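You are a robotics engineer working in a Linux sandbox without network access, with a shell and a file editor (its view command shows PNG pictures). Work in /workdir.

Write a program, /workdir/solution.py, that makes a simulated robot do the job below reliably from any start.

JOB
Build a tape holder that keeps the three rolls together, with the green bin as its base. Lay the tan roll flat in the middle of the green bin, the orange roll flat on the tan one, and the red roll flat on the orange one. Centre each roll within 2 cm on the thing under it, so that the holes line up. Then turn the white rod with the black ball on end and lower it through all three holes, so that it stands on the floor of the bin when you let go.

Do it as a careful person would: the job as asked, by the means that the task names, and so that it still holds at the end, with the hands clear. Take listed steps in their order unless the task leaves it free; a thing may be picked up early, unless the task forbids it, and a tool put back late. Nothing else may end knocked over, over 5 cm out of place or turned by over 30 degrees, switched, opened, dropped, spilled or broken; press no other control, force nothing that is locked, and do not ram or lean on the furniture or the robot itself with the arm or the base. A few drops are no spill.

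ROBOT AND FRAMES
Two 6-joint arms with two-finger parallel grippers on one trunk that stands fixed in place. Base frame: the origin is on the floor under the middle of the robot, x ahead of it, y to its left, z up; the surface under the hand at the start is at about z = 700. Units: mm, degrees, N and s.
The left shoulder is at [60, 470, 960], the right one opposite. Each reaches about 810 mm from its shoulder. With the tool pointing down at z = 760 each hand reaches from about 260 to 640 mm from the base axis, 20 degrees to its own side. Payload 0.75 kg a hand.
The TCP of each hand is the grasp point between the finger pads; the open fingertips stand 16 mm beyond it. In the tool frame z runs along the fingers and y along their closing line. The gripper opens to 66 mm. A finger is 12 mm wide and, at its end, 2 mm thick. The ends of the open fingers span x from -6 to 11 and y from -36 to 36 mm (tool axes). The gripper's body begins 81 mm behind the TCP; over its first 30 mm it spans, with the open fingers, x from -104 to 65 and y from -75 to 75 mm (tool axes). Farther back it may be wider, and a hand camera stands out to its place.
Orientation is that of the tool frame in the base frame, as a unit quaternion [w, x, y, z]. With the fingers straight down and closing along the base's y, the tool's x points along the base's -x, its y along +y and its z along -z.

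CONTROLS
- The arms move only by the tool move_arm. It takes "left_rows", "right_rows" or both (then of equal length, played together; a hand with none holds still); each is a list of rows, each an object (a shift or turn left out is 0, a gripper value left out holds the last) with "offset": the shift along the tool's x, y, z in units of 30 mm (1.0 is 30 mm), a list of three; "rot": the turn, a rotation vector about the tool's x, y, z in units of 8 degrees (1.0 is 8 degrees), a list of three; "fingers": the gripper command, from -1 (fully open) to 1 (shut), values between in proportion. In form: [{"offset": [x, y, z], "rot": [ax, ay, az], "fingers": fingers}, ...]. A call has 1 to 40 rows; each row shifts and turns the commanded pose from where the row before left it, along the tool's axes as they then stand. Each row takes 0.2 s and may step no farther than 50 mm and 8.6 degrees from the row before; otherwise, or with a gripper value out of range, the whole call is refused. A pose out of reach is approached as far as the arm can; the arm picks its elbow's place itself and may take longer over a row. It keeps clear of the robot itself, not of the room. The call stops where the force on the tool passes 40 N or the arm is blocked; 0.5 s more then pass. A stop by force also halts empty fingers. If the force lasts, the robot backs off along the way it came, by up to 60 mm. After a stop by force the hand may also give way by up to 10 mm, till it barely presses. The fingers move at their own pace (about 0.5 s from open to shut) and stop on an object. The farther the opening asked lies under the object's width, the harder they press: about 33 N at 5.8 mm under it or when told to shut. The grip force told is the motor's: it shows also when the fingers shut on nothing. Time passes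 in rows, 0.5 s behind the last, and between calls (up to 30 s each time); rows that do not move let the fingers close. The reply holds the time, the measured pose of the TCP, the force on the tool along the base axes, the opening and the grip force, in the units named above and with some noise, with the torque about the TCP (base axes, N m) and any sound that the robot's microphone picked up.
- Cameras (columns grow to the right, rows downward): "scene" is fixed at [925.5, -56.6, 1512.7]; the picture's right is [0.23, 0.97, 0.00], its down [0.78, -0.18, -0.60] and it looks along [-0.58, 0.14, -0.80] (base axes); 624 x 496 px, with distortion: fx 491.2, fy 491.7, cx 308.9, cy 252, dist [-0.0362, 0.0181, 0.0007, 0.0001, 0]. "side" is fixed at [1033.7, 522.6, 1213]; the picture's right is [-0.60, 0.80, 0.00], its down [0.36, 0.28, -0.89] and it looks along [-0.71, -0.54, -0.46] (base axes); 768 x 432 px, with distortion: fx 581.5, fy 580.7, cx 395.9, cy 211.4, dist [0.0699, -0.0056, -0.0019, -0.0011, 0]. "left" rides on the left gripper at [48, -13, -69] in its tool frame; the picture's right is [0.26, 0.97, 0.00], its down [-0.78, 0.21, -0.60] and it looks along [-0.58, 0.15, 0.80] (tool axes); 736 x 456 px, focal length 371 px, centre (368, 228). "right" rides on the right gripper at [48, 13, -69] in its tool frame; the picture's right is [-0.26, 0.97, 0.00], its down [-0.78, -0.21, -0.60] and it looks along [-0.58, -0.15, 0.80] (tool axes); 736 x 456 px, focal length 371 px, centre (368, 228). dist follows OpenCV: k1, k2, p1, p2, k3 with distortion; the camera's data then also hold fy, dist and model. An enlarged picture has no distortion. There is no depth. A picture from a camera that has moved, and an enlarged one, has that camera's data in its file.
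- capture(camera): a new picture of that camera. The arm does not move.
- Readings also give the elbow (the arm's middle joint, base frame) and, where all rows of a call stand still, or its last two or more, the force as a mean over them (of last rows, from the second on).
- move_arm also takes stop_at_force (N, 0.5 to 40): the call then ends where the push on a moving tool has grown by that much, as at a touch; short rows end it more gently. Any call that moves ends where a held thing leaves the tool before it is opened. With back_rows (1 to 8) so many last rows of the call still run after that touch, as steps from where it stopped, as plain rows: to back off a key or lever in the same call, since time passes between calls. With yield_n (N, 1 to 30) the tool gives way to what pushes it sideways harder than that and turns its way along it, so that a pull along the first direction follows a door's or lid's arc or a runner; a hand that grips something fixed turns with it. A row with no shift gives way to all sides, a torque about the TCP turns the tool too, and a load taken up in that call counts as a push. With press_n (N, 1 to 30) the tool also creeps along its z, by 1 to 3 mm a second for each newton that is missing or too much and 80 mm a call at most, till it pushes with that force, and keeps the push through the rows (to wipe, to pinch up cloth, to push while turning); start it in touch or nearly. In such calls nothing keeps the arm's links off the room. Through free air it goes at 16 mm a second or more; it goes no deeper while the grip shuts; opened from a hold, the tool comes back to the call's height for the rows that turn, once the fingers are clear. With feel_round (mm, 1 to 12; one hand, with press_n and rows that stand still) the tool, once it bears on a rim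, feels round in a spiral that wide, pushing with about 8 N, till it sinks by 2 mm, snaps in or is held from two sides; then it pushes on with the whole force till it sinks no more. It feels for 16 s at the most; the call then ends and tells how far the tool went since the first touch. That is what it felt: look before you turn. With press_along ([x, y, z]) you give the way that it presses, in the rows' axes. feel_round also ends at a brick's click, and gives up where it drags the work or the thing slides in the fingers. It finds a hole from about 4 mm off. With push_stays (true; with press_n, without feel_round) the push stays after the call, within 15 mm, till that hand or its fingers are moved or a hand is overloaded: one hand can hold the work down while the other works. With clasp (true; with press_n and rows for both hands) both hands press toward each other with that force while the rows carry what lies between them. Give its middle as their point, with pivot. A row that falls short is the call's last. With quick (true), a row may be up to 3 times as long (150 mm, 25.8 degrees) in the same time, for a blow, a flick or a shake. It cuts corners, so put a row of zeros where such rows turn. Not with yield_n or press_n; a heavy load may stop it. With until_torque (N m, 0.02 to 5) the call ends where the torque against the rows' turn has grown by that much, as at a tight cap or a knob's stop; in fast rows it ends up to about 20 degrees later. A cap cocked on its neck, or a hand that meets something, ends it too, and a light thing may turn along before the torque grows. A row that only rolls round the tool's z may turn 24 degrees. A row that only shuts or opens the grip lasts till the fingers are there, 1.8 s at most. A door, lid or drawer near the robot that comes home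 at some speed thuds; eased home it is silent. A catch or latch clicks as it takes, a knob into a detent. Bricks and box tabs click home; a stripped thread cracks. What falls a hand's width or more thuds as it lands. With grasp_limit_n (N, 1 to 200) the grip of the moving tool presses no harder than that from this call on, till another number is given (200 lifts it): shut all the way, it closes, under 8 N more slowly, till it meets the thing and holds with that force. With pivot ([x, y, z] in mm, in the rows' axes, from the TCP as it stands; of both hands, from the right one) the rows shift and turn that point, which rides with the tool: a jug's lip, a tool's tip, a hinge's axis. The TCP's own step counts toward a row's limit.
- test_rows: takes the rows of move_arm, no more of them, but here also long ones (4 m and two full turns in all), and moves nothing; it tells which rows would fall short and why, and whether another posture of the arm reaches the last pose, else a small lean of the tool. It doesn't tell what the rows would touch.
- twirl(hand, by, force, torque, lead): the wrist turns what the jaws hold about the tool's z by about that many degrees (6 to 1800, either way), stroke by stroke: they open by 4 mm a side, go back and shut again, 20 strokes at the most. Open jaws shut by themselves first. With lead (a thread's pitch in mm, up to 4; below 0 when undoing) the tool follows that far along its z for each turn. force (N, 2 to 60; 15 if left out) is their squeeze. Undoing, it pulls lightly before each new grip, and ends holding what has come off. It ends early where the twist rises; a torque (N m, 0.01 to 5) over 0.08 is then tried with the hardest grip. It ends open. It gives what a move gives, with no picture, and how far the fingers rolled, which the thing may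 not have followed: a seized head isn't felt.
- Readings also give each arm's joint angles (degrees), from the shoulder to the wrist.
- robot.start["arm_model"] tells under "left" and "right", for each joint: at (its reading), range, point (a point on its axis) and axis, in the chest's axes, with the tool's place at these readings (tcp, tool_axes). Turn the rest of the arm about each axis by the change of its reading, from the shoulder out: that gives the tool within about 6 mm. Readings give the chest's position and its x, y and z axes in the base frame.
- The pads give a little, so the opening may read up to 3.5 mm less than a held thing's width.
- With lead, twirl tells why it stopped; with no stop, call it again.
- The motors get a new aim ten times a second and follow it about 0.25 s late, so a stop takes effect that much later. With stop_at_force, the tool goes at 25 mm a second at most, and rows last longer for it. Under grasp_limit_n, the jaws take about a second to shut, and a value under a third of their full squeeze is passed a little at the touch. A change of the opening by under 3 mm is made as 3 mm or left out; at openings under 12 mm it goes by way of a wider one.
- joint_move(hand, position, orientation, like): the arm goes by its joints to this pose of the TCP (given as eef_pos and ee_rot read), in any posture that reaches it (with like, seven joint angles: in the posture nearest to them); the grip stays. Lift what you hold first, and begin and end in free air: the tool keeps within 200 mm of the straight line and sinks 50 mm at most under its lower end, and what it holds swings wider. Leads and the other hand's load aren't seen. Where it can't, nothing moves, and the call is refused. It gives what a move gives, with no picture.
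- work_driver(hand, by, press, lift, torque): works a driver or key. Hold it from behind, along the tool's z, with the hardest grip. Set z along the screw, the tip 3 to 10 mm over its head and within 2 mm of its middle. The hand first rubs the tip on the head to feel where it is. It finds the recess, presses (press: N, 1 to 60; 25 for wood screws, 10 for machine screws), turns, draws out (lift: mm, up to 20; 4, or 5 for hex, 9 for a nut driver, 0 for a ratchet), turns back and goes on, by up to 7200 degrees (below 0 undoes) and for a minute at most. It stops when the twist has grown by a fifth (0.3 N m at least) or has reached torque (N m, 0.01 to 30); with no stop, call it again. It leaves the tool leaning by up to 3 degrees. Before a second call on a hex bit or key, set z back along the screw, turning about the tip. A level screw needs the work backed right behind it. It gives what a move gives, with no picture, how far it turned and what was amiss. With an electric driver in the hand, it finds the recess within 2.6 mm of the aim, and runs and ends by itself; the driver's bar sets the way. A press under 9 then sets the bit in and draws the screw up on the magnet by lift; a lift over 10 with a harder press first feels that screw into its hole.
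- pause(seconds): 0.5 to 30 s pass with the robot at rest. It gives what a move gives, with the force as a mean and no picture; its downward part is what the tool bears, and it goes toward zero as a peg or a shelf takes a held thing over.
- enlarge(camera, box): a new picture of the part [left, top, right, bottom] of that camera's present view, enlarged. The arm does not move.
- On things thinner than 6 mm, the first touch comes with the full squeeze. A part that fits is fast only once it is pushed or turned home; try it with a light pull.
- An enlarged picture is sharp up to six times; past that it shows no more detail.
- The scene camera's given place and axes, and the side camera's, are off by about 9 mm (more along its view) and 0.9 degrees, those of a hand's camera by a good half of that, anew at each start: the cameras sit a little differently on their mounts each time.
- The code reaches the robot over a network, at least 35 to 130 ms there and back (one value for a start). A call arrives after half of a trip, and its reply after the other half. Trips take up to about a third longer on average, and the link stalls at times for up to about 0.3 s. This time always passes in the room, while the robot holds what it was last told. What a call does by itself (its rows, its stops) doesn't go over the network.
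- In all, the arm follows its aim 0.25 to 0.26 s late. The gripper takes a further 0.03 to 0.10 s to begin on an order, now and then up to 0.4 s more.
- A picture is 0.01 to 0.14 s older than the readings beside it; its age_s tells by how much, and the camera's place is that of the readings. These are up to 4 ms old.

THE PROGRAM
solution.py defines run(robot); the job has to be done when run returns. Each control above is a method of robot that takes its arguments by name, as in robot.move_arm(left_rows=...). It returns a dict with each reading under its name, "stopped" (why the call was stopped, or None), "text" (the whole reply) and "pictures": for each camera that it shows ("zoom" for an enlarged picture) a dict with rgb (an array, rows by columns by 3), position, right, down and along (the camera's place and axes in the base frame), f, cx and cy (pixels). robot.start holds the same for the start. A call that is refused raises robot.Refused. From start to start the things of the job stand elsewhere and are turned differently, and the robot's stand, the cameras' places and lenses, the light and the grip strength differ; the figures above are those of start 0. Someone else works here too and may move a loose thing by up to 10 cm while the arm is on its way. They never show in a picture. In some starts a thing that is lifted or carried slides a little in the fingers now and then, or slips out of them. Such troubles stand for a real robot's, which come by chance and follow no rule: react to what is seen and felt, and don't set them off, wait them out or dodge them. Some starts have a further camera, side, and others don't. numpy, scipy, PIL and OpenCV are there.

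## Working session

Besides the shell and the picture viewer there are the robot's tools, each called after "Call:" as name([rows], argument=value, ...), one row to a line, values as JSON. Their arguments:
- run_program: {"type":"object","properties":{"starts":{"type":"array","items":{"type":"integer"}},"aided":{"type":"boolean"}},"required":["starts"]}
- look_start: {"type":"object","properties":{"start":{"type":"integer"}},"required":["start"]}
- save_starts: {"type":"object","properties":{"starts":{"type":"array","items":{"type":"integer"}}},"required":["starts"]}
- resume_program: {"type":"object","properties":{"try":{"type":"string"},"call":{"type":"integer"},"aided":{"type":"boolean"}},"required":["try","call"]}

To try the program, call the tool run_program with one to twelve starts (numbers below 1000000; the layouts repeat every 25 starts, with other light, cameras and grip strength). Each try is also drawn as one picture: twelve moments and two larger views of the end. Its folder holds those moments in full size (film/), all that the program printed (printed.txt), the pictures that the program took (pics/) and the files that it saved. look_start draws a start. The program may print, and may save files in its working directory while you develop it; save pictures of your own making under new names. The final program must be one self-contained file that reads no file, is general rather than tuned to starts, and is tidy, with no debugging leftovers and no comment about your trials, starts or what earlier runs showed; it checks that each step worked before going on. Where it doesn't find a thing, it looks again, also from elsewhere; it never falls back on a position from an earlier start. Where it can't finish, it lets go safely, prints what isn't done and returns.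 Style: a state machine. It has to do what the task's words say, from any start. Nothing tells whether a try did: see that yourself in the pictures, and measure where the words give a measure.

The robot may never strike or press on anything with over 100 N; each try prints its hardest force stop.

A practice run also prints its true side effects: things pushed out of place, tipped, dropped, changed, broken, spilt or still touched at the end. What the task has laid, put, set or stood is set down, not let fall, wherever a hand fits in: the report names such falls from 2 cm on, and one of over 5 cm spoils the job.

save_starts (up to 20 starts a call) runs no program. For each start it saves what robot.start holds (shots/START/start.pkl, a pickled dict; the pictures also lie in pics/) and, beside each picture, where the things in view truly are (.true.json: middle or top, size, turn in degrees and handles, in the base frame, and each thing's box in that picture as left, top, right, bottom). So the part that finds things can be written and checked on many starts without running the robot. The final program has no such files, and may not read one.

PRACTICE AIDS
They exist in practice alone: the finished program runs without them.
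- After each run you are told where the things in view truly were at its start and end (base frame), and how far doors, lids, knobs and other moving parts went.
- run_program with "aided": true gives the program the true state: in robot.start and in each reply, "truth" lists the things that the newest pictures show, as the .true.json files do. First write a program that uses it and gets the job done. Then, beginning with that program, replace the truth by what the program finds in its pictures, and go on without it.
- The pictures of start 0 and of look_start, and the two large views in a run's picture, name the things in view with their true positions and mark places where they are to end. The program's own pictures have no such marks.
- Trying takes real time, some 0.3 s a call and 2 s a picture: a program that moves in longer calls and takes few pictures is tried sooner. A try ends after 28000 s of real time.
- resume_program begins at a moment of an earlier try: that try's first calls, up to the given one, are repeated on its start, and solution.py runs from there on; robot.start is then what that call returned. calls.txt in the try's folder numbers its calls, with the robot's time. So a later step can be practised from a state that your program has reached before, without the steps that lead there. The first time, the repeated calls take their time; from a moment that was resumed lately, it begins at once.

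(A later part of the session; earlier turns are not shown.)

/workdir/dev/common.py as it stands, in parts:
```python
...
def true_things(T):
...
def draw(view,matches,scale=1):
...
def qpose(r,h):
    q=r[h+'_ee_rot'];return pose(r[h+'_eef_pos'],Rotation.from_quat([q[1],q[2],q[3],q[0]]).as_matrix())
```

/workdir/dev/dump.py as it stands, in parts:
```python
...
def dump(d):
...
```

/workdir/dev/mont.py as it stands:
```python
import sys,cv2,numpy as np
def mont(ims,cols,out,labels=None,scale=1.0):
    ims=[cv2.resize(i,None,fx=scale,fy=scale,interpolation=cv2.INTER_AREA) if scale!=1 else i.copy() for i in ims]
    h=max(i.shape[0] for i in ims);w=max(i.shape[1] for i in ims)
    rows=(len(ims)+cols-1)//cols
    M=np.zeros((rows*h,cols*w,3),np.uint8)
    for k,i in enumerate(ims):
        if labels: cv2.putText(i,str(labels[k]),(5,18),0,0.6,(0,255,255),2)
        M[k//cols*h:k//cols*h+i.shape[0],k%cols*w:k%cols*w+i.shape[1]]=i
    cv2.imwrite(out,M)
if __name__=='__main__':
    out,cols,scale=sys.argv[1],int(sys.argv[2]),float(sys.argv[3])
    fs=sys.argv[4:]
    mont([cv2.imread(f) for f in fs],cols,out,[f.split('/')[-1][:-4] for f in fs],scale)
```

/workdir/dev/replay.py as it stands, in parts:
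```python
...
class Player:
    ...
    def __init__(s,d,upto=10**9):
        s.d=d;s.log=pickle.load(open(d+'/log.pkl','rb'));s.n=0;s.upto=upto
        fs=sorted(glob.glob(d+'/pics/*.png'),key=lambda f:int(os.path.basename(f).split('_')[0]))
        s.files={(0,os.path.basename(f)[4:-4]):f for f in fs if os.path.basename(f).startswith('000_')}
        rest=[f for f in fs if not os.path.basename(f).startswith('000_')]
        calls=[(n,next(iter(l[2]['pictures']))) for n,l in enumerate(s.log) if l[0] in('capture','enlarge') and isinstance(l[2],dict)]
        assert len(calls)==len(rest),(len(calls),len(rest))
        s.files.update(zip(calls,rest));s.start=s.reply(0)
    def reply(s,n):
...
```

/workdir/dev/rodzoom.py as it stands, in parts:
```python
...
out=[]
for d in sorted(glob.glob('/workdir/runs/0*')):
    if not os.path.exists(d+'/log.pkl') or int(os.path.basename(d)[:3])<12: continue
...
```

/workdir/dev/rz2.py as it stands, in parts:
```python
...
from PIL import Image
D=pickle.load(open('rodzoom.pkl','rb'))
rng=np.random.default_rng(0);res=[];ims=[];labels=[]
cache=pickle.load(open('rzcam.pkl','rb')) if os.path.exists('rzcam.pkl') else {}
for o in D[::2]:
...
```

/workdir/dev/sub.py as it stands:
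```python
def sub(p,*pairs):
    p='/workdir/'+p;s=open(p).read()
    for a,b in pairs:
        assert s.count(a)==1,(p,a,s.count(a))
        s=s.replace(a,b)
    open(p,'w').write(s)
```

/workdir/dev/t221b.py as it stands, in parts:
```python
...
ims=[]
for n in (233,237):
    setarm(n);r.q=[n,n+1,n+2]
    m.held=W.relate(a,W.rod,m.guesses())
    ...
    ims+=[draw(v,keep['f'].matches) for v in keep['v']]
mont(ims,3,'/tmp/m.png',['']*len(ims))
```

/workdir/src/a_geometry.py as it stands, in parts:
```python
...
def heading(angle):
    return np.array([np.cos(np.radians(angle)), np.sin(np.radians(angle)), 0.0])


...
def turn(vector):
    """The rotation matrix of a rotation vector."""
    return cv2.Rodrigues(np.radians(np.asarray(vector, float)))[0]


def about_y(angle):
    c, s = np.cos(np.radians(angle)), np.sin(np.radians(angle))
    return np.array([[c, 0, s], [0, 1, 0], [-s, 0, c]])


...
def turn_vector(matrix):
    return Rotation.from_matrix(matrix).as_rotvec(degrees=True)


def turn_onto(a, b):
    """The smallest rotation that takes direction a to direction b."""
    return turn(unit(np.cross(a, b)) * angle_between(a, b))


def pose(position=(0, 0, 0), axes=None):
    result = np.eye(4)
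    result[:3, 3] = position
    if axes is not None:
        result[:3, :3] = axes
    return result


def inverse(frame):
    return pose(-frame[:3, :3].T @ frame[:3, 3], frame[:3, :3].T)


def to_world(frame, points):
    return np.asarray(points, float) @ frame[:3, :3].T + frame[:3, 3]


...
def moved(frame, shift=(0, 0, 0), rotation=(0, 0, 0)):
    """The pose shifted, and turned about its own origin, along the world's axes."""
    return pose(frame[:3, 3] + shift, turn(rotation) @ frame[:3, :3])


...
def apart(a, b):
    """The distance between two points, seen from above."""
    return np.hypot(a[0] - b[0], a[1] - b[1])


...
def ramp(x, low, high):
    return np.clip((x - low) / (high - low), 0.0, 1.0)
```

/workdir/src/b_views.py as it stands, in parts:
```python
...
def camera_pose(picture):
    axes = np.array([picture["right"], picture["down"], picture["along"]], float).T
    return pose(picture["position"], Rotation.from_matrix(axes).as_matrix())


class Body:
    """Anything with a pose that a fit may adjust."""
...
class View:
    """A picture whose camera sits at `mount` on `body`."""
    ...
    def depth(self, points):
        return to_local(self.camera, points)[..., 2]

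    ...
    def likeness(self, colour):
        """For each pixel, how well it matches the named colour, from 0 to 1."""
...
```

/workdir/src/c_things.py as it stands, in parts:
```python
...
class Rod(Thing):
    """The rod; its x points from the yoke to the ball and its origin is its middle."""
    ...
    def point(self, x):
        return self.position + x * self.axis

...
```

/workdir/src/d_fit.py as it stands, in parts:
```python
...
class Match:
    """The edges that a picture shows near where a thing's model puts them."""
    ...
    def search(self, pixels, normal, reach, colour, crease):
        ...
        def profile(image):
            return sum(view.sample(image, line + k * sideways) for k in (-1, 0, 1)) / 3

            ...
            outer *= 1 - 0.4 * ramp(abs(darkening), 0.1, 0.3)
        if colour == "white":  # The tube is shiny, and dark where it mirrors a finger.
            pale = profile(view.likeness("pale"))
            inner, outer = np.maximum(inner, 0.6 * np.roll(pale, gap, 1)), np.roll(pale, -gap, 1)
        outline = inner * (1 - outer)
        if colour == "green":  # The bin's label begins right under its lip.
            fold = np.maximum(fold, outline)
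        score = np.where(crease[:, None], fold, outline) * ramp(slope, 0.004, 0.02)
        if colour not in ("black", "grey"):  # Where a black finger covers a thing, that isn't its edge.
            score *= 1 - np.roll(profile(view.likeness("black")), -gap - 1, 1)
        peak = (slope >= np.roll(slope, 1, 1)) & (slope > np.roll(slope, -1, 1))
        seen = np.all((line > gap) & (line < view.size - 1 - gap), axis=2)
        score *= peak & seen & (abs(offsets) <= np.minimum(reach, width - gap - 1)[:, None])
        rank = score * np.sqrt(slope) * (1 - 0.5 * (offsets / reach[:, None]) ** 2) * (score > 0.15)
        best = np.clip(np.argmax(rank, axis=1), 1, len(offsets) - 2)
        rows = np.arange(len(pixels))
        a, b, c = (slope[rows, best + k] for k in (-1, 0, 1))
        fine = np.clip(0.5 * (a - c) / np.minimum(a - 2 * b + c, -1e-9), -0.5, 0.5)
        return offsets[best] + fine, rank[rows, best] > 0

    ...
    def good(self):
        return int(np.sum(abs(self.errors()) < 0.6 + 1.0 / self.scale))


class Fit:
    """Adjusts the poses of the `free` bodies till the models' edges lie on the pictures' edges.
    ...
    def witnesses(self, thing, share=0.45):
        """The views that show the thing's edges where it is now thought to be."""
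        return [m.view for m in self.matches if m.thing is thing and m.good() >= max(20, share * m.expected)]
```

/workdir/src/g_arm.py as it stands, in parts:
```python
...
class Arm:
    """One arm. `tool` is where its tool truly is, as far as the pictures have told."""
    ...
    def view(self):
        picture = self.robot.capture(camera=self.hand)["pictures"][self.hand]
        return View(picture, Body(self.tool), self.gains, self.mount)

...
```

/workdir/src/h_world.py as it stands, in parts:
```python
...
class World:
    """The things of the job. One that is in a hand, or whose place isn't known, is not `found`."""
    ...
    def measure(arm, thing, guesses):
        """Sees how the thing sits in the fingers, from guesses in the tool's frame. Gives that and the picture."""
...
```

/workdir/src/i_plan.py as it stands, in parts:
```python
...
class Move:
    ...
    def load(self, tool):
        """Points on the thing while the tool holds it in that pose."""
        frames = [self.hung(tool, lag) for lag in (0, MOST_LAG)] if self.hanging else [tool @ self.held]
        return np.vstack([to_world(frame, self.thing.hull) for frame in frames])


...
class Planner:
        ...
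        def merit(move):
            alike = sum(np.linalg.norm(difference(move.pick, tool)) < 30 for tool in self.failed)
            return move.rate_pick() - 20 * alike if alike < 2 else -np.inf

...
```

```bash
cd /workdir/dev && cp -r ../src ../old/src_032 && python3 - <<'EOF'
from sub import sub
sub('src/d_fit.py',
("""        if colour not in ("black", "grey"):  # Where a black finger covers a thing, that isn't its edge.
            score *= 1 - np.roll(profile(view.likeness("black")), -gap - 1, 1)
""","""        if colour not in ("black", "grey"):  # Where a black finger covers a thing, that isn't its edge.
            score *= 1 - np.roll(profile(view.likeness("black")), -gap - 1, 1)
        if colour == "white" and view.depth(self.thing.position) > 500:  # From afar it may have any background.
            score = np.maximum(score, np.roll(like, gap, 1) * ramp(darkening, 0.08, 0.35))
"""))
EOF
time python3 rz2.py | cut -c1-110
```

```text
013_start0 249 [ 6.3  8.8 11.4 10.3] [0, 0, 0, 0] [(27, 104), (9, 48)]
013_start4 191 [8. 8. 8. 8.] [2, 2, 2, 2] [(101, 102), (47, 73)]
015_start12 158 [2.8 2.8 2.8 2.8] [2, 2, 2, 2] [(66, 96), (67, 70)]
015_start14 254 [5.8 3.7 4.8 4. ] [1, 1, 1, 1] [(95, 96), (21, 73)]
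015_start2 155 [4.  4.2 4.4 4.4] [2, 2, 2, 2] [(96, 98), (38, 63)]
015_start3 190 [2.3 2.5 2.2 2.6] [2, 2, 2, 2] [(66, 69), (32, 70)]
015_start6 161 [2.3 2.5 2.3 2.2] [2, 2, 2, 2] [(78, 107), (66, 68)]
015_start9 233 [3.  1.8 2.1 2. ] [2, 2, 2, 2] [(60, 60), (64, 70)]
016_start17 160 [3.7 3.8 3.7 3.7] [2, 2, 2, 2] [(104, 111), (69, 83)]
016_start19 525 [2.7 2.5 1.5 0.9] [2, 2, 2, 2] [(75, 93), (79, 82)]
016_start20 178 [3.7 3.7 3.7 3.8] [2, 2, 2, 2] [(59, 59), (62, 62)]
016_start23 153 [3.2 3.1 3.  3.2] [2, 2, 2, 2] [(69, 69), (60, 78)]
016_start24 162 [0.4 6.9 0.8 0.8] [2, 1, 2, 2] [(82, 104), (52, 76)]
017_start22 699 [3.6 7.9 5.8 4.4] [1, 1, 1, 1] [(69, 71)]
017_start34 153 [4.6 3.4 6.3 4.4] [1, 1, 1, 1] [(70, 96)]
017_start35 191 [2.8 2.4 3.5 6.8] [1, 1, 1, 1] [(74, 95)]
017_start38 128 [0.8 4.6 1.2 4.2] [1, 1, 1, 1] [(65, 67)]
019_start19 250 [3.  4.2 6.9 5.1] [1, 1, 1, 1] [(95, 97)]
019_start22 195 [2.6 2.7 0.9 6.1] [1, 1, 1, 1] [(65, 67)]
019_start26 140 [0.9 1.7 3.2 1.7] [1, 1, 1, 1] [(93, 93)]
019_start3 133 [0.7 5.6 1.4 5.5] [1, 1, 1, 1] [(60, 65)]
019_start35 170 [0.8 5.1 1.9 3.6] [1, 1, 1, 1] [(97, 105)]
019_start4 134 [1.6 0.7 1.2 3.7] [1, 1, 1, 1] [(96, 102)]
020_start0 202 [5.9 5.  1.2 2.8] [1, 1, 1, 1] [(87, 106)]
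020_start11 155 [3.1 3.7 7.3 4.5] [1, 1, 1, 1] [(86, 91)]
020_start12 149 [5.9 2.8 2.8 5.7] [1, 1, 1, 1] [(69, 96)]
020_start13 137 [4.1 4.4 6.7 9.1] [1, 1, 1, 1] [(101, 114)]
020_start2 195 [4.1 2.2 7.4 7.8] [1, 1, 1, 1] [(89, 90)]
020_start5 195 [5.7 4.1 6.7 3.5] [1, 1, 1, 1] [(62, 62)]
020_start6 129 [2.4 5.9 1.7 4.2] [1, 1, 1, 1] [(72, 93)]
020_start7 142 [3.  2.  2.  4.7] [1, 1, 1, 1] [(60, 60)]
020_start8 176 [6.  6.4 4.7 4.7] [1, 1, 1, 1] [(97, 103)]
020_start9 257 [5.4 4.6 4.5 2.4] [1, 1, 1, 1] [(58, 60)]
021_start11 143 [4.7 1.  3.4 1.8] [1, 1, 1, 1] [(83, 91)]
021_start12 145 [4.5 6.8 0.8 2.1] [1, 1, 1, 1] [(60, 85)]
021_start14 168 [ 1.3  3.7 12.5 10.7] [1, 1, 1, 1] [(90, 91)]
021_start15 241 [2.8 0.4 0.4 3.4] [1, 1, 1, 1] [(107, 113)]
021_start16 180 [2.8 2.2 3.1 5.4] [1, 1, 1, 1] [(59, 91)]
021_start17 130 [3.  5.2 2.9 3.4] [1, 1, 1, 1] [(100, 110)]
021_start18 140 [4.3 3.2 1.6 2.2] [1, 1, 1, 1] [(69, 70)]
021_start2 149 [2.1 5.  1.7 2.5] [1, 1, 1, 1] [(92, 92)]
021_start35 170 [1.3 5.2 0.6 3.1] [1, 1, 1, 1] [(84, 106)]
022_start10 222 [5.3 3.1 2.1 4.7] [1, 1, 1, 1] [(78, 82)]
022_start12 152 [3.3 6.1 3.1 6. ] [1, 1, 1, 1] [(63, 96)]
022_start15 153 [2.9 2.3 0.9 4.1] [1, 1, 1, 1] [(108, 114)]
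022_start19 184 [4.3 3.1 3.4 2.5] [1, 1, 1, 1] [(97, 101)]
022_start22 225 [2.6 5.4 4.4 4.8] [1, 1, 1, 1] [(65, 66)]
022_start8 171 [7.  6.2 7.1 6.4] [1, 1, 1, 1] [(94, 99)]
023_start100 292 [4.5 4.4 4.5 4.5] [2, 2, 2, 2] [(64, 71), (62, 76)]
023_start102 184 [2.6 2.5 3.1 2.9] [2, 2, 2, 2] [(90, 103), (75, 77)]
025_start2 270 [5.4 5.3 5.2 5.5] [2, 2, 2, 2] [(90, 92), (42, 66)]
031_start214 233 [12.7 12.6 12.7 12.8] [2, 2, 2, 2] [(64, 66), (76, 83)]
78 mean err 2.951138417827933 bad 52 witness 116.75 121.0
real	0m21.926s
user	0m22.118s
sys	0m0.198s
```

View /tmp/m.png

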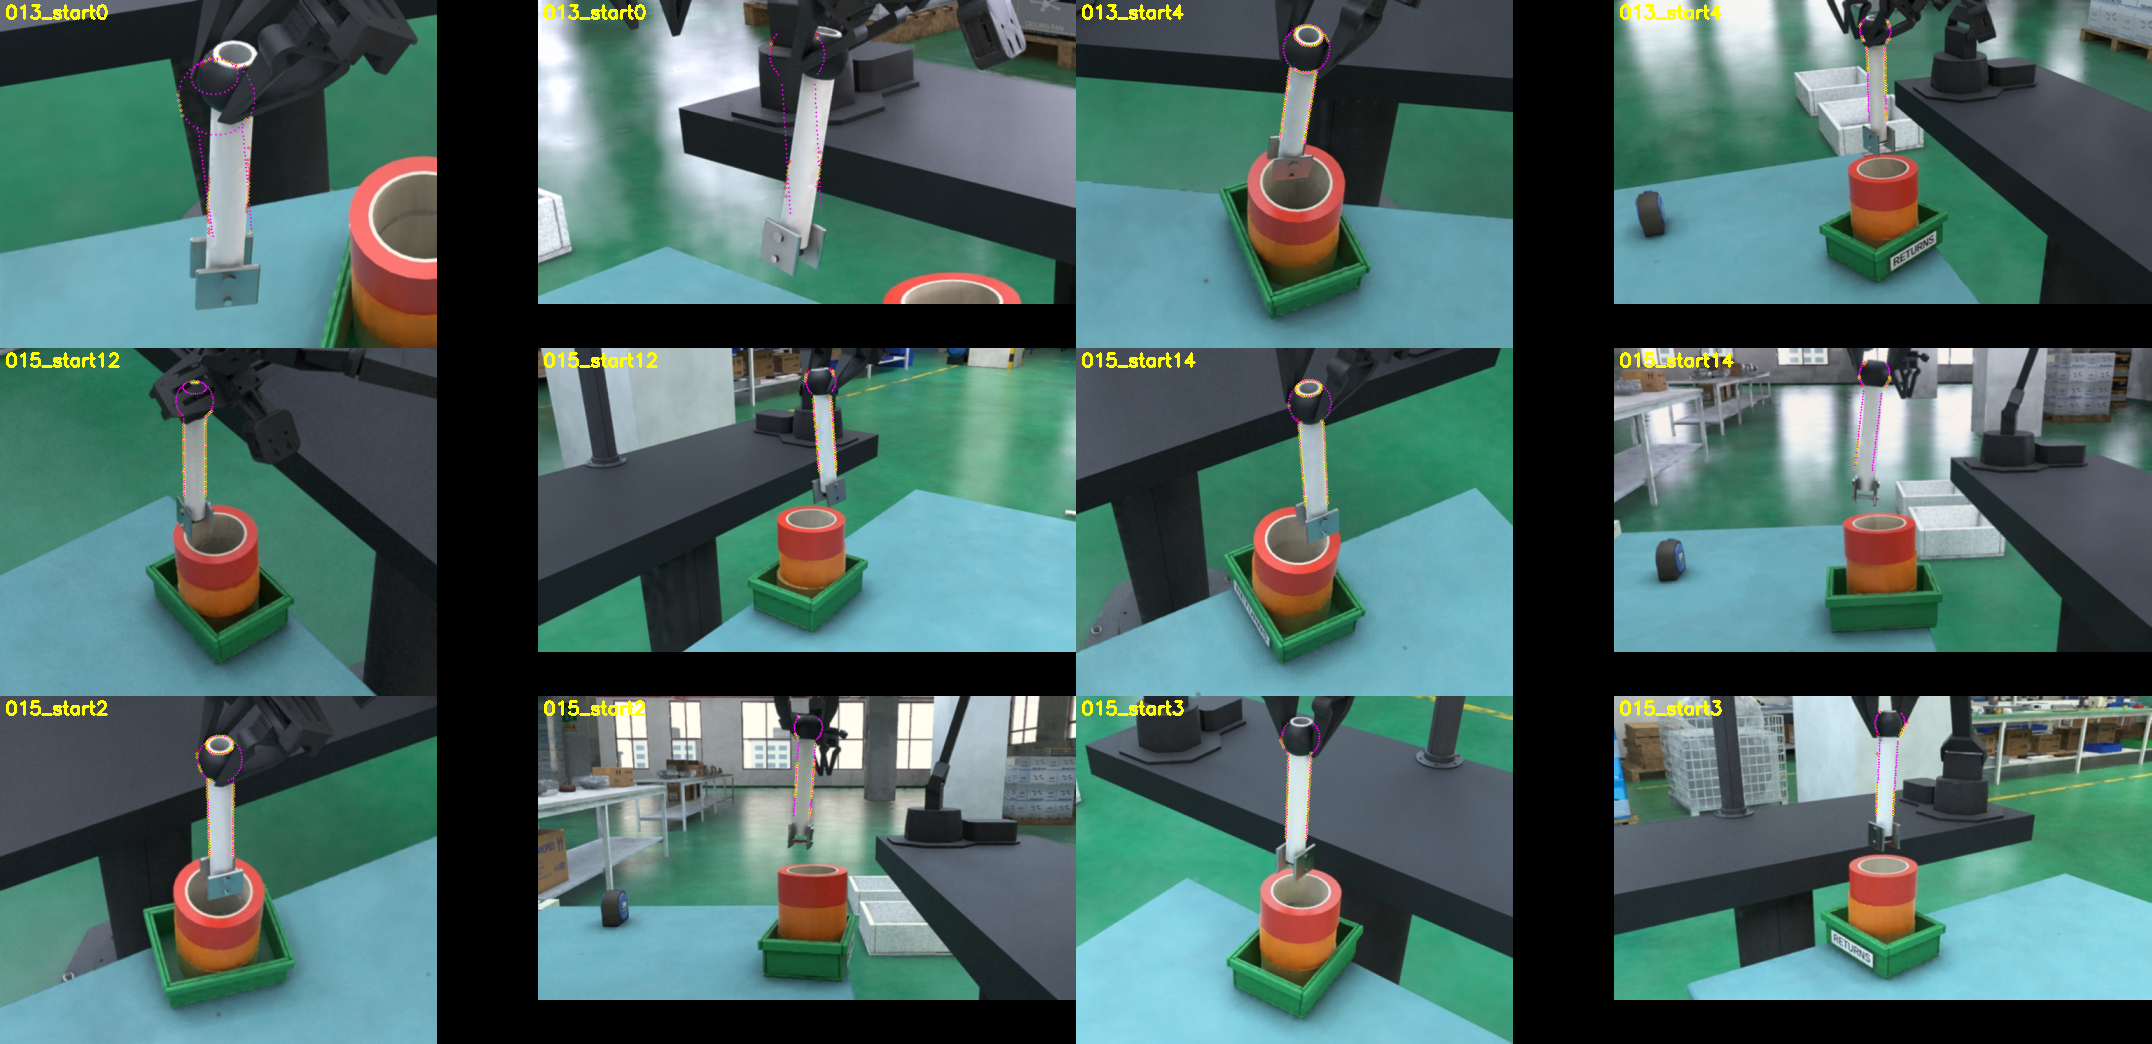

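```bash
cd /workdir/dev && python3 t221b.py; sed -e 's/^for n in (233,237):/del W.views["side"]\nfor n in (233,237):/; s/r.q=\[n,n+1,n+2\]/r.q=[n,n+1]/; s/mont(ims,3/mont(ims,2/' t221b.py > t221c.py; python3 t221c.py
```

```text
hang 15.297067168515047 axis [-4.05 13.35 55.58]
   before axis [-0.63 -2.98 57.22]
   after axis [ 2.39  0.75 57.25] [(35, 55), (63, 71), (31, 70)]
233 hang 14.31666408527293 axis [ 2.39  0.75 57.25] foot [-7.19 -2.78 58.26]
   before axis [ 3.5   8.71 56.53]
   after axis [-1.9   6.1  56.94] [(49, 72), (63, 74), (63, 74)]
237 hang 9.994774587917789 axis [-1.9   6.1  56.94] foot [  7.52 -21.96  40.9 ]
hang 15.297067168515047 axis [-4.05 13.35 55.58]
   before axis [-0.63 -2.98 57.22]
   after axis [-6.13  7.29 56.5 ] [(63, 95), (64, 72)]
233 hang 7.6552885671478625 axis [-6.13  7.29 56.5 ] foot [ 22.82 -26.18  61.97]
   before axis [-4.73  7.78 56.57]
   after axis [-5.83  9.26 56.25] [(52, 98), (63, 73)]
237 hang 6.924578816016323 axis [-5.83  9.26 56.25] foot [ 20.12 -32.1   42.41]
```

View /tmp/m.png

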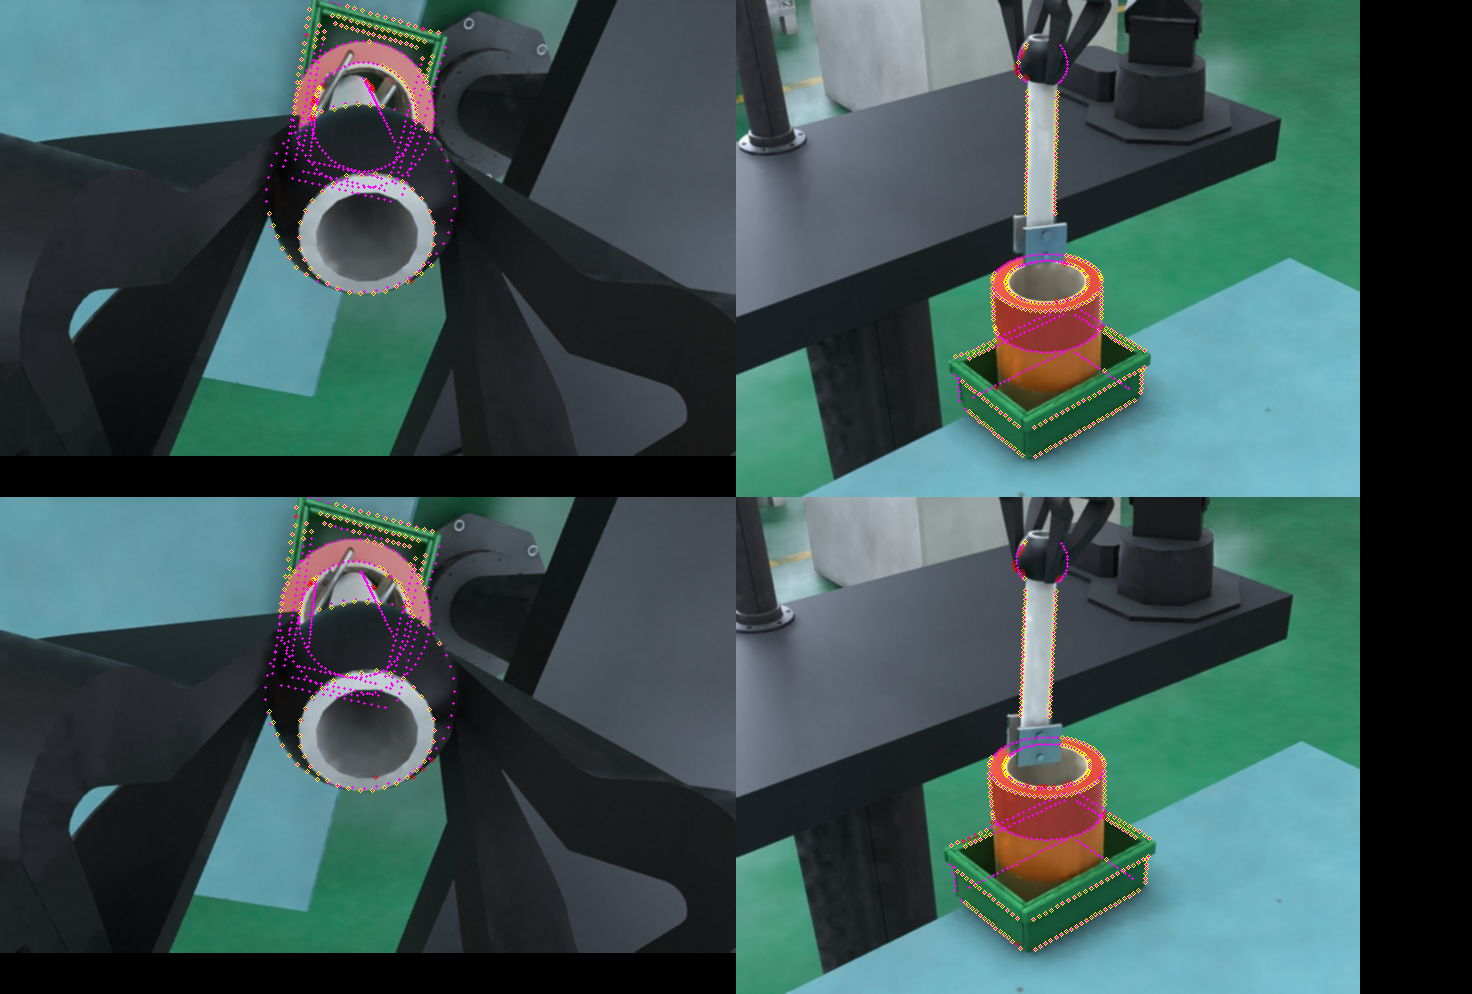

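```bash
cd /workdir/dev && cat > rodhand.py <<'EOF'
"""reference poses of the held rod from the hand's and both fixed cameras"""
from replay import *
D=pickle.load(open('rodzoom.pkl','rb'));out=[];arms={}
cache=pickle.load(open('rzcam.pkl','rb'))
class R: pass
for o in D:
    if len(o['zooms'])<2: continue
    T=true_things(o['truth']);rod=T.pop('rod');t=rod.t
    if len(T)<4 or apart(t['centre'],T['red'].position)>40: continue
    P=Player('/workdir/runs/'+o['run']);hand=P.log[o['n']][1]['camera']
    if (o['run'],hand) not in arms:
        r=R();r.start=P.start;arms[o['run'],hand]=Arm(r,hand)
    a=arms[o['run'],hand];rep=P.reply(o['n'])
    views=[]
    for cam,meta,f in o['zooms']:
        p=dict(meta,rgb=np.array(Image.open(f).convert('RGB')));v=View(p,Body(camera_pose(p)),o['gains'][cam])
        if f not in cache:
            Fit([(v,T[k]) for k in('bin','red','orange')],{v.body:[10,10,10,1,1,1]},(30,16,8,4,2),T.values());cache[f]=v.body.pose
        v.body.pose=cache[f];views.append(v)
    best=(0,None)
    for k in range(5):
        rod.pose=pose(t['centre'],turn((k>0)*6*heading(90*k))@about_y(-90))
        fit=Fit([(v,rod) for v in views],{rod:[2,2,1,8,8,8]},(14,8,4,2,1.5),T.values())
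        if len(fit.witnesses(rod,0.6))==2 and fit.merit()>best[0]: best=fit.merit(),rod.pose
    if best[1] is None: print(o['run'],'no two');continue
    rod.pose=best[1]
    tool=qpose(rep,hand);tool=moved(tool,rod.point(82)-to_world(tool,[0,0,1]))
    hv=View(rep['pictures'][hand],Body(tool),a.gains,a.mount);best=(0,None)
    for rot in [np.zeros(3),*(3*np.eye(3)),*(-3*np.eye(3))]:
        hv.body.pose=moved(tool,rotation=rot)
        Fit([(hv,T[k]) for k in('bin','red','orange')],{hv.body:[2,2,2,4,4,4]},(20,10,5),[*T.values(),rod])
        fit=Fit([(hv,th) for th in (T['bin'],T['red'],T['orange'],rod)],{hv.body:[4,4,4,2,2,2]},(6,3,1.5),[*T.values(),rod])
        if fit.merit()>best[0]: best=fit.merit(),hv.body.pose,[(m.good(),m.expected) for m in fit.matches]
    held=inverse(best[1])@rod.pose
    hang=np.degrees(np.arctan2(held[0,0],-held[2,0]))
    ok=best[2][0][0]+best[2][1][0]>50
    print(o['run'],o['n'],hand,'hang %.1f side %.1f'%(hang,held[1,0]*57.3),to_world(held,[82,0,0]),best[2],ok)
    if ok: out.append(dict(run=o['run'],n=o['n'],held=held,hang=hang,meta=P.log[o['n']][2]['pictures'][hand],file=P.files[o['n'],hand],gains=a.gains,mount=a.mount))
pickle.dump(out,open('rodhand.pkl','wb'));pickle.dump(cache,open('rzcam.pkl','wb'))
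EOF
time python3 rodhand.py
```

```text
013_start4 no twoTraceback (most recent call last):
  File "/workdir/dev/rodhand.py", line 27, in <module>
    tool=qpose(rep,hand);tool=moved(tool,rod.point(82)-to_world(tool,[0,0,1]))
  File "/workdir/dev/common.py", line 33, in qpose
    q=r[h+'_ee_rot'];return pose(r[h+'_eef_pos'],Rotation.from_quat([q[1],q[2],q[3],q[0]]).as_matrix())
      ~^^^^^^^^^^^^^
KeyError: 'left_ee_rot'

real	0m1.787s
user	0m1.919s
sys	0m0.064s
```

```bash
cd /workdir/dev && sed -i "s/tool=qpose(rep,hand);/tool=camera_pose(rep['pictures'][hand])@inverse(camera_pose(P.start['pictures'][hand]))@qpose(P.start,hand);/" rodhand.py && time python3 rodhand.py
```

```text
013_start4 no two
013_start4 191 left hang 42.8 side -6.7 [ 6.66  0.62 -1.65] [(33, 48), (46, 55), (0, 0), (66, 67)] True
014_start0 177 left hang 14.7 side 5.7 [-1.08 -0.25  2.21] [(91, 108), (97, 99), (12, 18), (57, 97)] True
014_start0 181 left hang 14.8 side 5.6 [-0.84 -0.35  1.98] [(56, 70), (90, 90), (0, 0), (59, 78)] True
014_start4 165 left hang 42.2 side 0.9 [2.94 0.63 3.58] [(27, 40), (35, 36), (0, 1), (65, 68)] True
014_start4 no two
014_start5 283 left hang 27.3 side 1.2 [1.84 0.51 0.47] [(49, 63), (48, 50), (0, 0), (66, 66)] True
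014_start5 287 left hang 27.4 side 1.3 [1.89 0.47 0.41] [(41, 52), (37, 40), (0, 0), (62, 66)] True
014_start8 199 left hang 21.5 side 3.7 [-2.87 -0.21  3.25] [(60, 84), (49, 52), (0, 0), (55, 64)] True
014_start8 203 left hang 21.5 side 3.7 [-3.01 -0.17  3.38] [(56, 77), (59, 60), (0, 0), (58, 66)] True
015_start10 195 right hang 6.6 side 8.0 [ 2.23 -0.66 -2.43] [(27, 40), (89, 90), (0, 0), (56, 106)] True
015_start11 160 left hang 6.7 side 2.0 [-1.39 -0.03  0.48] [(35, 47), (99, 100), (8, 10), (80, 100)] True
015_start11 164 left hang 6.8 side 1.9 [-1.41 -0.14  0.59] [(16, 36), (101, 102), (6, 7), (62, 77)] True
015_start12 158 left hang 38.3 side 7.2 [1.98 0.51 3.34] [(46, 59), (14, 22), (0, 0), (51, 63)] True
015_start12 162 left hang 38.3 side 7.7 [2.18 0.37 2.99] [(51, 61), (22, 24), (0, 0), (52, 61)] True
015_start13 297 left hang 12.4 side -3.1 [ 0.92  0.76 -0.38] [(60, 72), (100, 103), (0, 0), (57, 98)] True
015_start13 301 left hang 12.4 side -3.2 [ 0.84  0.77 -0.27] [(44, 58), (97, 101), (0, 0), (58, 98)] True
015_start14 no two
015_start14 no two
015_start2 155 left hang 30.5 side 8.0 [-0.09  0.33  2.77] [(42, 60), (10, 15), (0, 0), (59, 66)] True
015_start2 159 left hang 30.5 side 7.8 [-0.08  0.36  2.72] [(55, 70), (32, 39), (0, 0), (54, 67)] True
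015_start3 no two
015_start3 no two
015_start6 161 left hang 13.9 side 3.2 [3.12 0.48 0.09] [(73, 93), (85, 86), (0, 0), (56, 81)] True
015_start6 165 left hang 14.0 side 3.2 [3.15 0.48 0.05] [(66, 83), (80, 81), (0, 0), (56, 87)] True
015_start7 167 left hang 43.2 side 0.1 [2.19 0.5  2.09] [(17, 26), (40, 44), (0, 0), (63, 67)] True
015_start7 171 left hang 43.2 side 0.1 [2.2  0.52 2.08] [(15, 24), (37, 39), (0, 0), (64, 66)] True
015_start9 233 left hang 6.3 side 3.7 [-4.54 -0.78 -0.93] [(73, 88), (100, 101), (0, 0), (37, 103)] True
015_start9 237 left hang 5.7 side 3.7 [-5.78 -0.29  0.5 ] [(52, 82), (101, 103), (0, 0), (57, 102)] True
016_start15 251 left hang 32.5 side 11.5 [-1.17  0.31  1.09] [(55, 77), (23, 26), (0, 0), (63, 64)] True
016_start15 255 left hang 32.5 side 11.6 [-1.1   0.28  0.99] [(61, 81), (28, 35), (0, 0), (62, 63)] True
016_start16 193 left hang 11.5 side 2.8 [-1.22  0.33  3.7 ] [(53, 77), (104, 106), (6, 8), (61, 98)] True
016_start16 197 left hang 11.4 side 2.7 [-1.27  0.39  3.78] [(52, 79), (98, 101), (0, 0), (57, 86)] True
016_start17 160 left hang 19.7 side -0.8 [2.61 0.42 4.46] [(58, 89), (75, 77), (0, 0), (58, 58)] True
016_start17 164 left hang 19.7 side -0.7 [2.54 0.43 4.52] [(59, 83), (73, 74), (0, 0), (61, 63)] True
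016_start18 151 left hang 3.4 side 1.7 [ 2.53  0.48 -1.5 ] [(43, 56), (70, 70), (0, 0), (74, 105)] True
016_start18 155 left hang 3.2 side 1.8 [ 2.51  0.5  -1.38] [(42, 50), (82, 84), (0, 0), (65, 111)] True
016_start19 525 left hang 5.9 side 1.5 [-0.19 -0.29 -0.22] [(25, 44), (99, 99), (0, 13), (75, 107)] True
016_start19 529 left hang 6.0 side 1.6 [ 0.15 -0.27 -0.79] [(29, 39), (107, 108), (0, 15), (65, 107)] True
016_start20 178 left hang -0.5 side 3.4 [ 3.81  0.3  -4.13] [(10, 20), (70, 71), (0, 4), (72, 97)] True
016_start20 182 left hang -0.4 side 3.4 [ 3.6   0.34 -3.9 ] [(5, 14), (67, 67), (0, 0), (63, 93)] True
016_start21 170 left hang 16.6 side 2.2 [-0.83 -0.06  3.51] [(82, 100), (92, 93), (0, 15), (64, 96)] True
016_start21 174 left hang 16.6 side 2.1 [-0.74 -0.09  3.41] [(72, 83), (80, 80), (0, 0), (66, 86)] True
016_start22 192 left hang 25.6 side 0.6 [0.59 0.21 1.3 ] [(42, 67), (40, 43), (0, 1), (66, 67)] True
016_start23 153 left hang 38.7 side 5.0 [-0.16  0.49  2.7 ] [(12, 20), (15, 23), (1, 3), (64, 67)] False
016_start23 157 left hang 38.7 side 5.1 [-0.17  0.48  2.74] [(8, 15), (20, 21), (0, 3), (63, 65)] False
016_start24 162 left hang 21.2 side -1.1 [0.32 0.09 7.68] [(61, 92), (56, 58), (0, 0), (59, 65)] True
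016_start24 no two
023_start100 292 left hang 20.5 side 7.2 [-1.13  0.08  1.83] [(68, 92), (48, 49), (0, 0), (54, 65)] True
023_start100 296 left hang 20.3 side 7.4 [-1.15  0.08  1.84] [(66, 88), (56, 58), (0, 0), (51, 63)] True
023_start101 197 left hang 23.4 side 6.7 [-1.53  0.29  2.61] [(55, 79), (49, 52), (11, 14), (52, 57)] True
023_start101 201 left hang 23.5 side 6.8 [-1.65  0.3   2.9 ] [(57, 81), (53, 56), (10, 13), (46, 48)] True
023_start102 184 left hang 38.3 side 0.8 [3.03 0.41 0.41] [(16, 23), (10, 12), (0, 0), (61, 64)] False
023_start102 188 left hang 38.3 side 1.5 [3.05 0.28 0.36] [(12, 17), (23, 25), (0, 0), (66, 67)] False
023_start103 191 left hang 1.1 side 0.6 [-0.04  0.27  4.92] [(33, 47), (48, 48), (0, 1), (71, 111)] True
023_start103 195 left hang 1.0 side 0.6 [-0.    0.26  4.84] [(35, 50), (57, 57), (0, 4), (63, 111)] True
023_start104 no two
023_start104 181 left hang 44.3 side -0.3 [0.05 0.86 1.28] [(24, 47), (34, 37), (0, 0), (52, 68)] True
023_start105 305 left hang 25.8 side 4.2 [-5.04  0.65 11.35] [(34, 44), (44, 47), (0, 0), (60, 70)] True
023_start105 309 left hang 25.8 side 4.3 [-5.04  0.63 11.31] [(35, 45), (51, 53), (0, 0), (64, 71)] True
023_start106 172 left hang 23.8 side 6.1 [-7.71  0.59  3.65] [(73, 88), (57, 58), (3, 7), (63, 70)] True
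023_start106 176 left hang 23.7 side 6.1 [-7.72  0.58  3.65] [(68, 89), (63, 64), (0, 0), (67, 73)] True
023_start107 235 left hang 43.6 side 8.8 [2.91 0.3  7.72] [(9, 14), (15, 16), (0, 0), (65, 69)] False
023_start107 239 left hang 43.6 side 8.9 [2.91 0.28 7.72] [(3, 8), (28, 28), (0, 2), (64, 68)] False
023_start108 260 left hang 25.6 side 3.2 [-3.4   0.38  3.35] [(50, 71), (31, 36), (0, 7), (60, 68)] True
023_start108 264 left hang 25.6 side 3.2 [-3.36  0.36  3.3 ] [(50, 66), (40, 42), (0, 7), (58, 67)] True
023_start109 217 left hang 4.5 side 1.4 [-3.05 -0.38 -1.29] [(72, 85), (92, 93), (0, 0), (56, 94)] True
023_start109 221 left hang 4.4 side 1.5 [-3.56 -0.24 -0.53] [(69, 81), (98, 99), (0, 0), (69, 97)] True
023_start110 no two
023_start110 no two
023_start111 171 left hang 2.5 side -3.7 [0.94 0.4  7.58] [(15, 23), (64, 65), (0, 3), (70, 112)] True
023_start111 175 left hang 2.5 side -3.5 [0.98 0.38 7.53] [(9, 17), (71, 71), (0, 1), (62, 112)] True
024_start11 216 left hang 5.3 side -0.9 [-2.37 -0.07  1.56] [(32, 43), (97, 97), (0, 0), (88, 105)] True
024_start11 220 left hang 5.3 side -0.9 [-2.33 -0.08  1.52] [(22, 38), (105, 105), (0, 0), (63, 85)] True
025_start11 260 left hang 3.4 side -1.2 [-0.45  0.08  3.78] [(22, 36), (100, 104), (7, 8), (82, 106)] True
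025_start11 264 left hang 3.3 side -1.2 [-0.41 -0.05  3.86] [(9, 19), (100, 101), (3, 3), (67, 89)] True
025_start2 270 left hang 35.2 side 11.7 [2.3  0.31 1.88] [(41, 50), (7, 11), (0, 0), (54, 75)] False
025_start2 274 left hang 35.3 side 11.6 [2.4  0.28 1.65] [(42, 56), (19, 23), (0, 0), (47, 64)] True
031_start214 233 left hang 22.1 side 11.1 [-3.27  0.52 -1.72] [(38, 59), (30, 38), (0, 0), (52, 93)] True
031_start214 no two
031_start219 no two
031_start219 239 left hang 37.6 side -0.8 [1.01 0.59 2.28] [(9, 13), (24, 29), (0, 0), (56, 62)] False
031_start221 173 left hang 18.5 side 0.8 [-0.26  0.08  0.77] [(58, 78), (58, 60), (0, 0), (52, 60)] True
031_start221 177 left hang 18.4 side 1.0 [-0.37  0.09  0.9 ] [(55, 82), (53, 53), (0, 0), (52, 59)] True
real	2m55.488s
user	2m52.052s
sys	0m1.114s
```

```bash
cd /workdir/dev && cat > rh2.py <<'EOF'
from common import *
from PIL import Image
D=pickle.load(open('rodhand.pkl','rb'));D.sort(key=lambda r:r['hang'])
class A: tool=np.eye(4)
rng=np.random.default_rng(1);E=[];ims=[];labels=[]
for r in D:
    pic=dict(r['meta'],rgb=np.array(Image.open(r['file']).convert('RGB')))
    v=View(pic,Body(np.eye(4)),r['gains'],r['mount']);A.view=staticmethod(lambda:v);rod=Rod()
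    true=r['held'];ball=to_world(true,[82,0,0])
    g=pose(ball+rng.normal(0,1.5,3)*[1,0.2,1],turn(rng.normal(0,3,3)))@moved(true,-ball)
    G=[g]+[pose((0,0,0),turn(w))@g for w in ((0,12,0),(0,-12,0),(12,0,0),(-12,0,0))]
    try: held=World.measure(A,rod,G)[0]
    except Trouble: print(r['run'],r['n'],'NOT SEEN');continue
    d=turn_vector(turn_onto(true[:3,0],held[:3,0]));hang=np.degrees(np.arctan2(held[0,0],-held[2,0]))
    e=[hang-r['hang'],(held[1,0]-true[1,0])*57.3];E.append([r['hang'],*e])
    m=Match(v,rod,1.5)
    if np.hypot(*e)>2 or len(sys.argv)>1: print(r['run'],r['n'],'hang %.0f'%r['hang'],np.round(e,1),to_world(held,[82,0,0])-ball,m.good(),m.expected)
    if np.hypot(*e)>2.5 and len(ims)<12: ims.append(draw(v,[m],1)[:330,200:540]);labels.append(f"{r['run']}:{r['n']}")
E=np.array(E)
for lo,hi in((-9,8),(8,18),(18,30),(30,60)):
    s=E[(E[:,0]>lo)&(E[:,0]<=hi)];print(lo,hi,len(s),'mean',s[:,1:].mean(0),'rms',np.sqrt((s[:,1:]**2).mean(0)),'max',abs(s[:,1:]).max(0))
if ims: mont(ims,4,'/tmp/m.png',labels,1.4)
EOF
time python3 rh2.py
```

```text
016_start20 178 hang -1 [-2.5 -3.2] [0.32 0.76 0.12] 46 89
023_start103 195 hang 1 [-2.7  1.8] [-0.06 -0.18  0.49] 74 109
023_start111 171 hang 3 [-3.3  5.6] [-0.09 -0.46  0.65] 48 113
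024_start11 220 hang 5 [-4.6  2.1] [-0.41 -0.25  1.06] 68 90
015_start11 164 hang 7 [-3.3  1.9] [-0.33 -0.17  0.84] 66 85
016_start16 193 hang 11 [-0.8 -2.4] [-0.42  0.64  0.87] 51 93
015_start13 297 hang 12 [-3.  3.] [ 0.35 -0.68  0.43] 63 102
014_start0 177 hang 15 [-2.   2.2] [-0.17 -0.16  0.49] 70 107
016_start21 174 hang 17 [-4.8  5.7] [ 1.15 -1.43 -0.08] 52 83
031_start221 173 hang 18 [-2.6 -3.2] [0.27 0.99 0.57] 46 60
016_start17 160 hang 20 [0.3 5.1] [-0.2  -1.19  0.12] 46 57
016_start17 164 hang 20 [1.  3.9] [-0.22 -0.88 -0.08] 56 62
023_start100 296 hang 20 [ 0.3 -2. ] [-0.29  0.51  0.3 ] 47 62
031_start214 233 hang 22 [ 4.3 -3.9] [-1.99  1.43  0.76] 46 74
016_start22 192 hang 26 [ 0.6 -2.1] [-0.14  0.46  0.06] 65 66
023_start105 305 hang 26 [0.6 2.7] [-0.3  -0.43  0.28] 60 73
014_start5 287 hang 27 [-0.4  3.5] [ 0.24 -0.91 -0.2 ] 60 65
016_start15 251 hang 33 [-0.7 -2.7] [0.14 0.34 0.01] 58 64
025_start2 274 hang 35 [9.8 1.1] [-1.29 -0.45 -2.73] 59 75
015_start12 162 hang 38 [-0.3 -2.5] [-0.58  0.78  1.06] 50 63
014_start4 165 hang 42 [-0.6 -2.3] [-0.09  0.54  0.36] 66 68
023_start104 181 hang 44 [-0.3 -2.6] [-0.08  0.68  0.24] 53 68
-9 8 21 mean [-0.87  0.56] rms [1.7  1.64] max [4.59 5.6 ]
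8 18 10 mean [-1.24  0.55] rms [1.99 2.39] max [4.79 5.69]
18 30 21 mean [0.22 0.3 ] rms [1.17 2.22] max [4.33 5.14]
30 60 12 mean [ 0.7  -0.81] rms [2.9 1.7] max [9.77 2.72]
real	0m10.750s
user	0m10.368s
sys	0m0.291s
```

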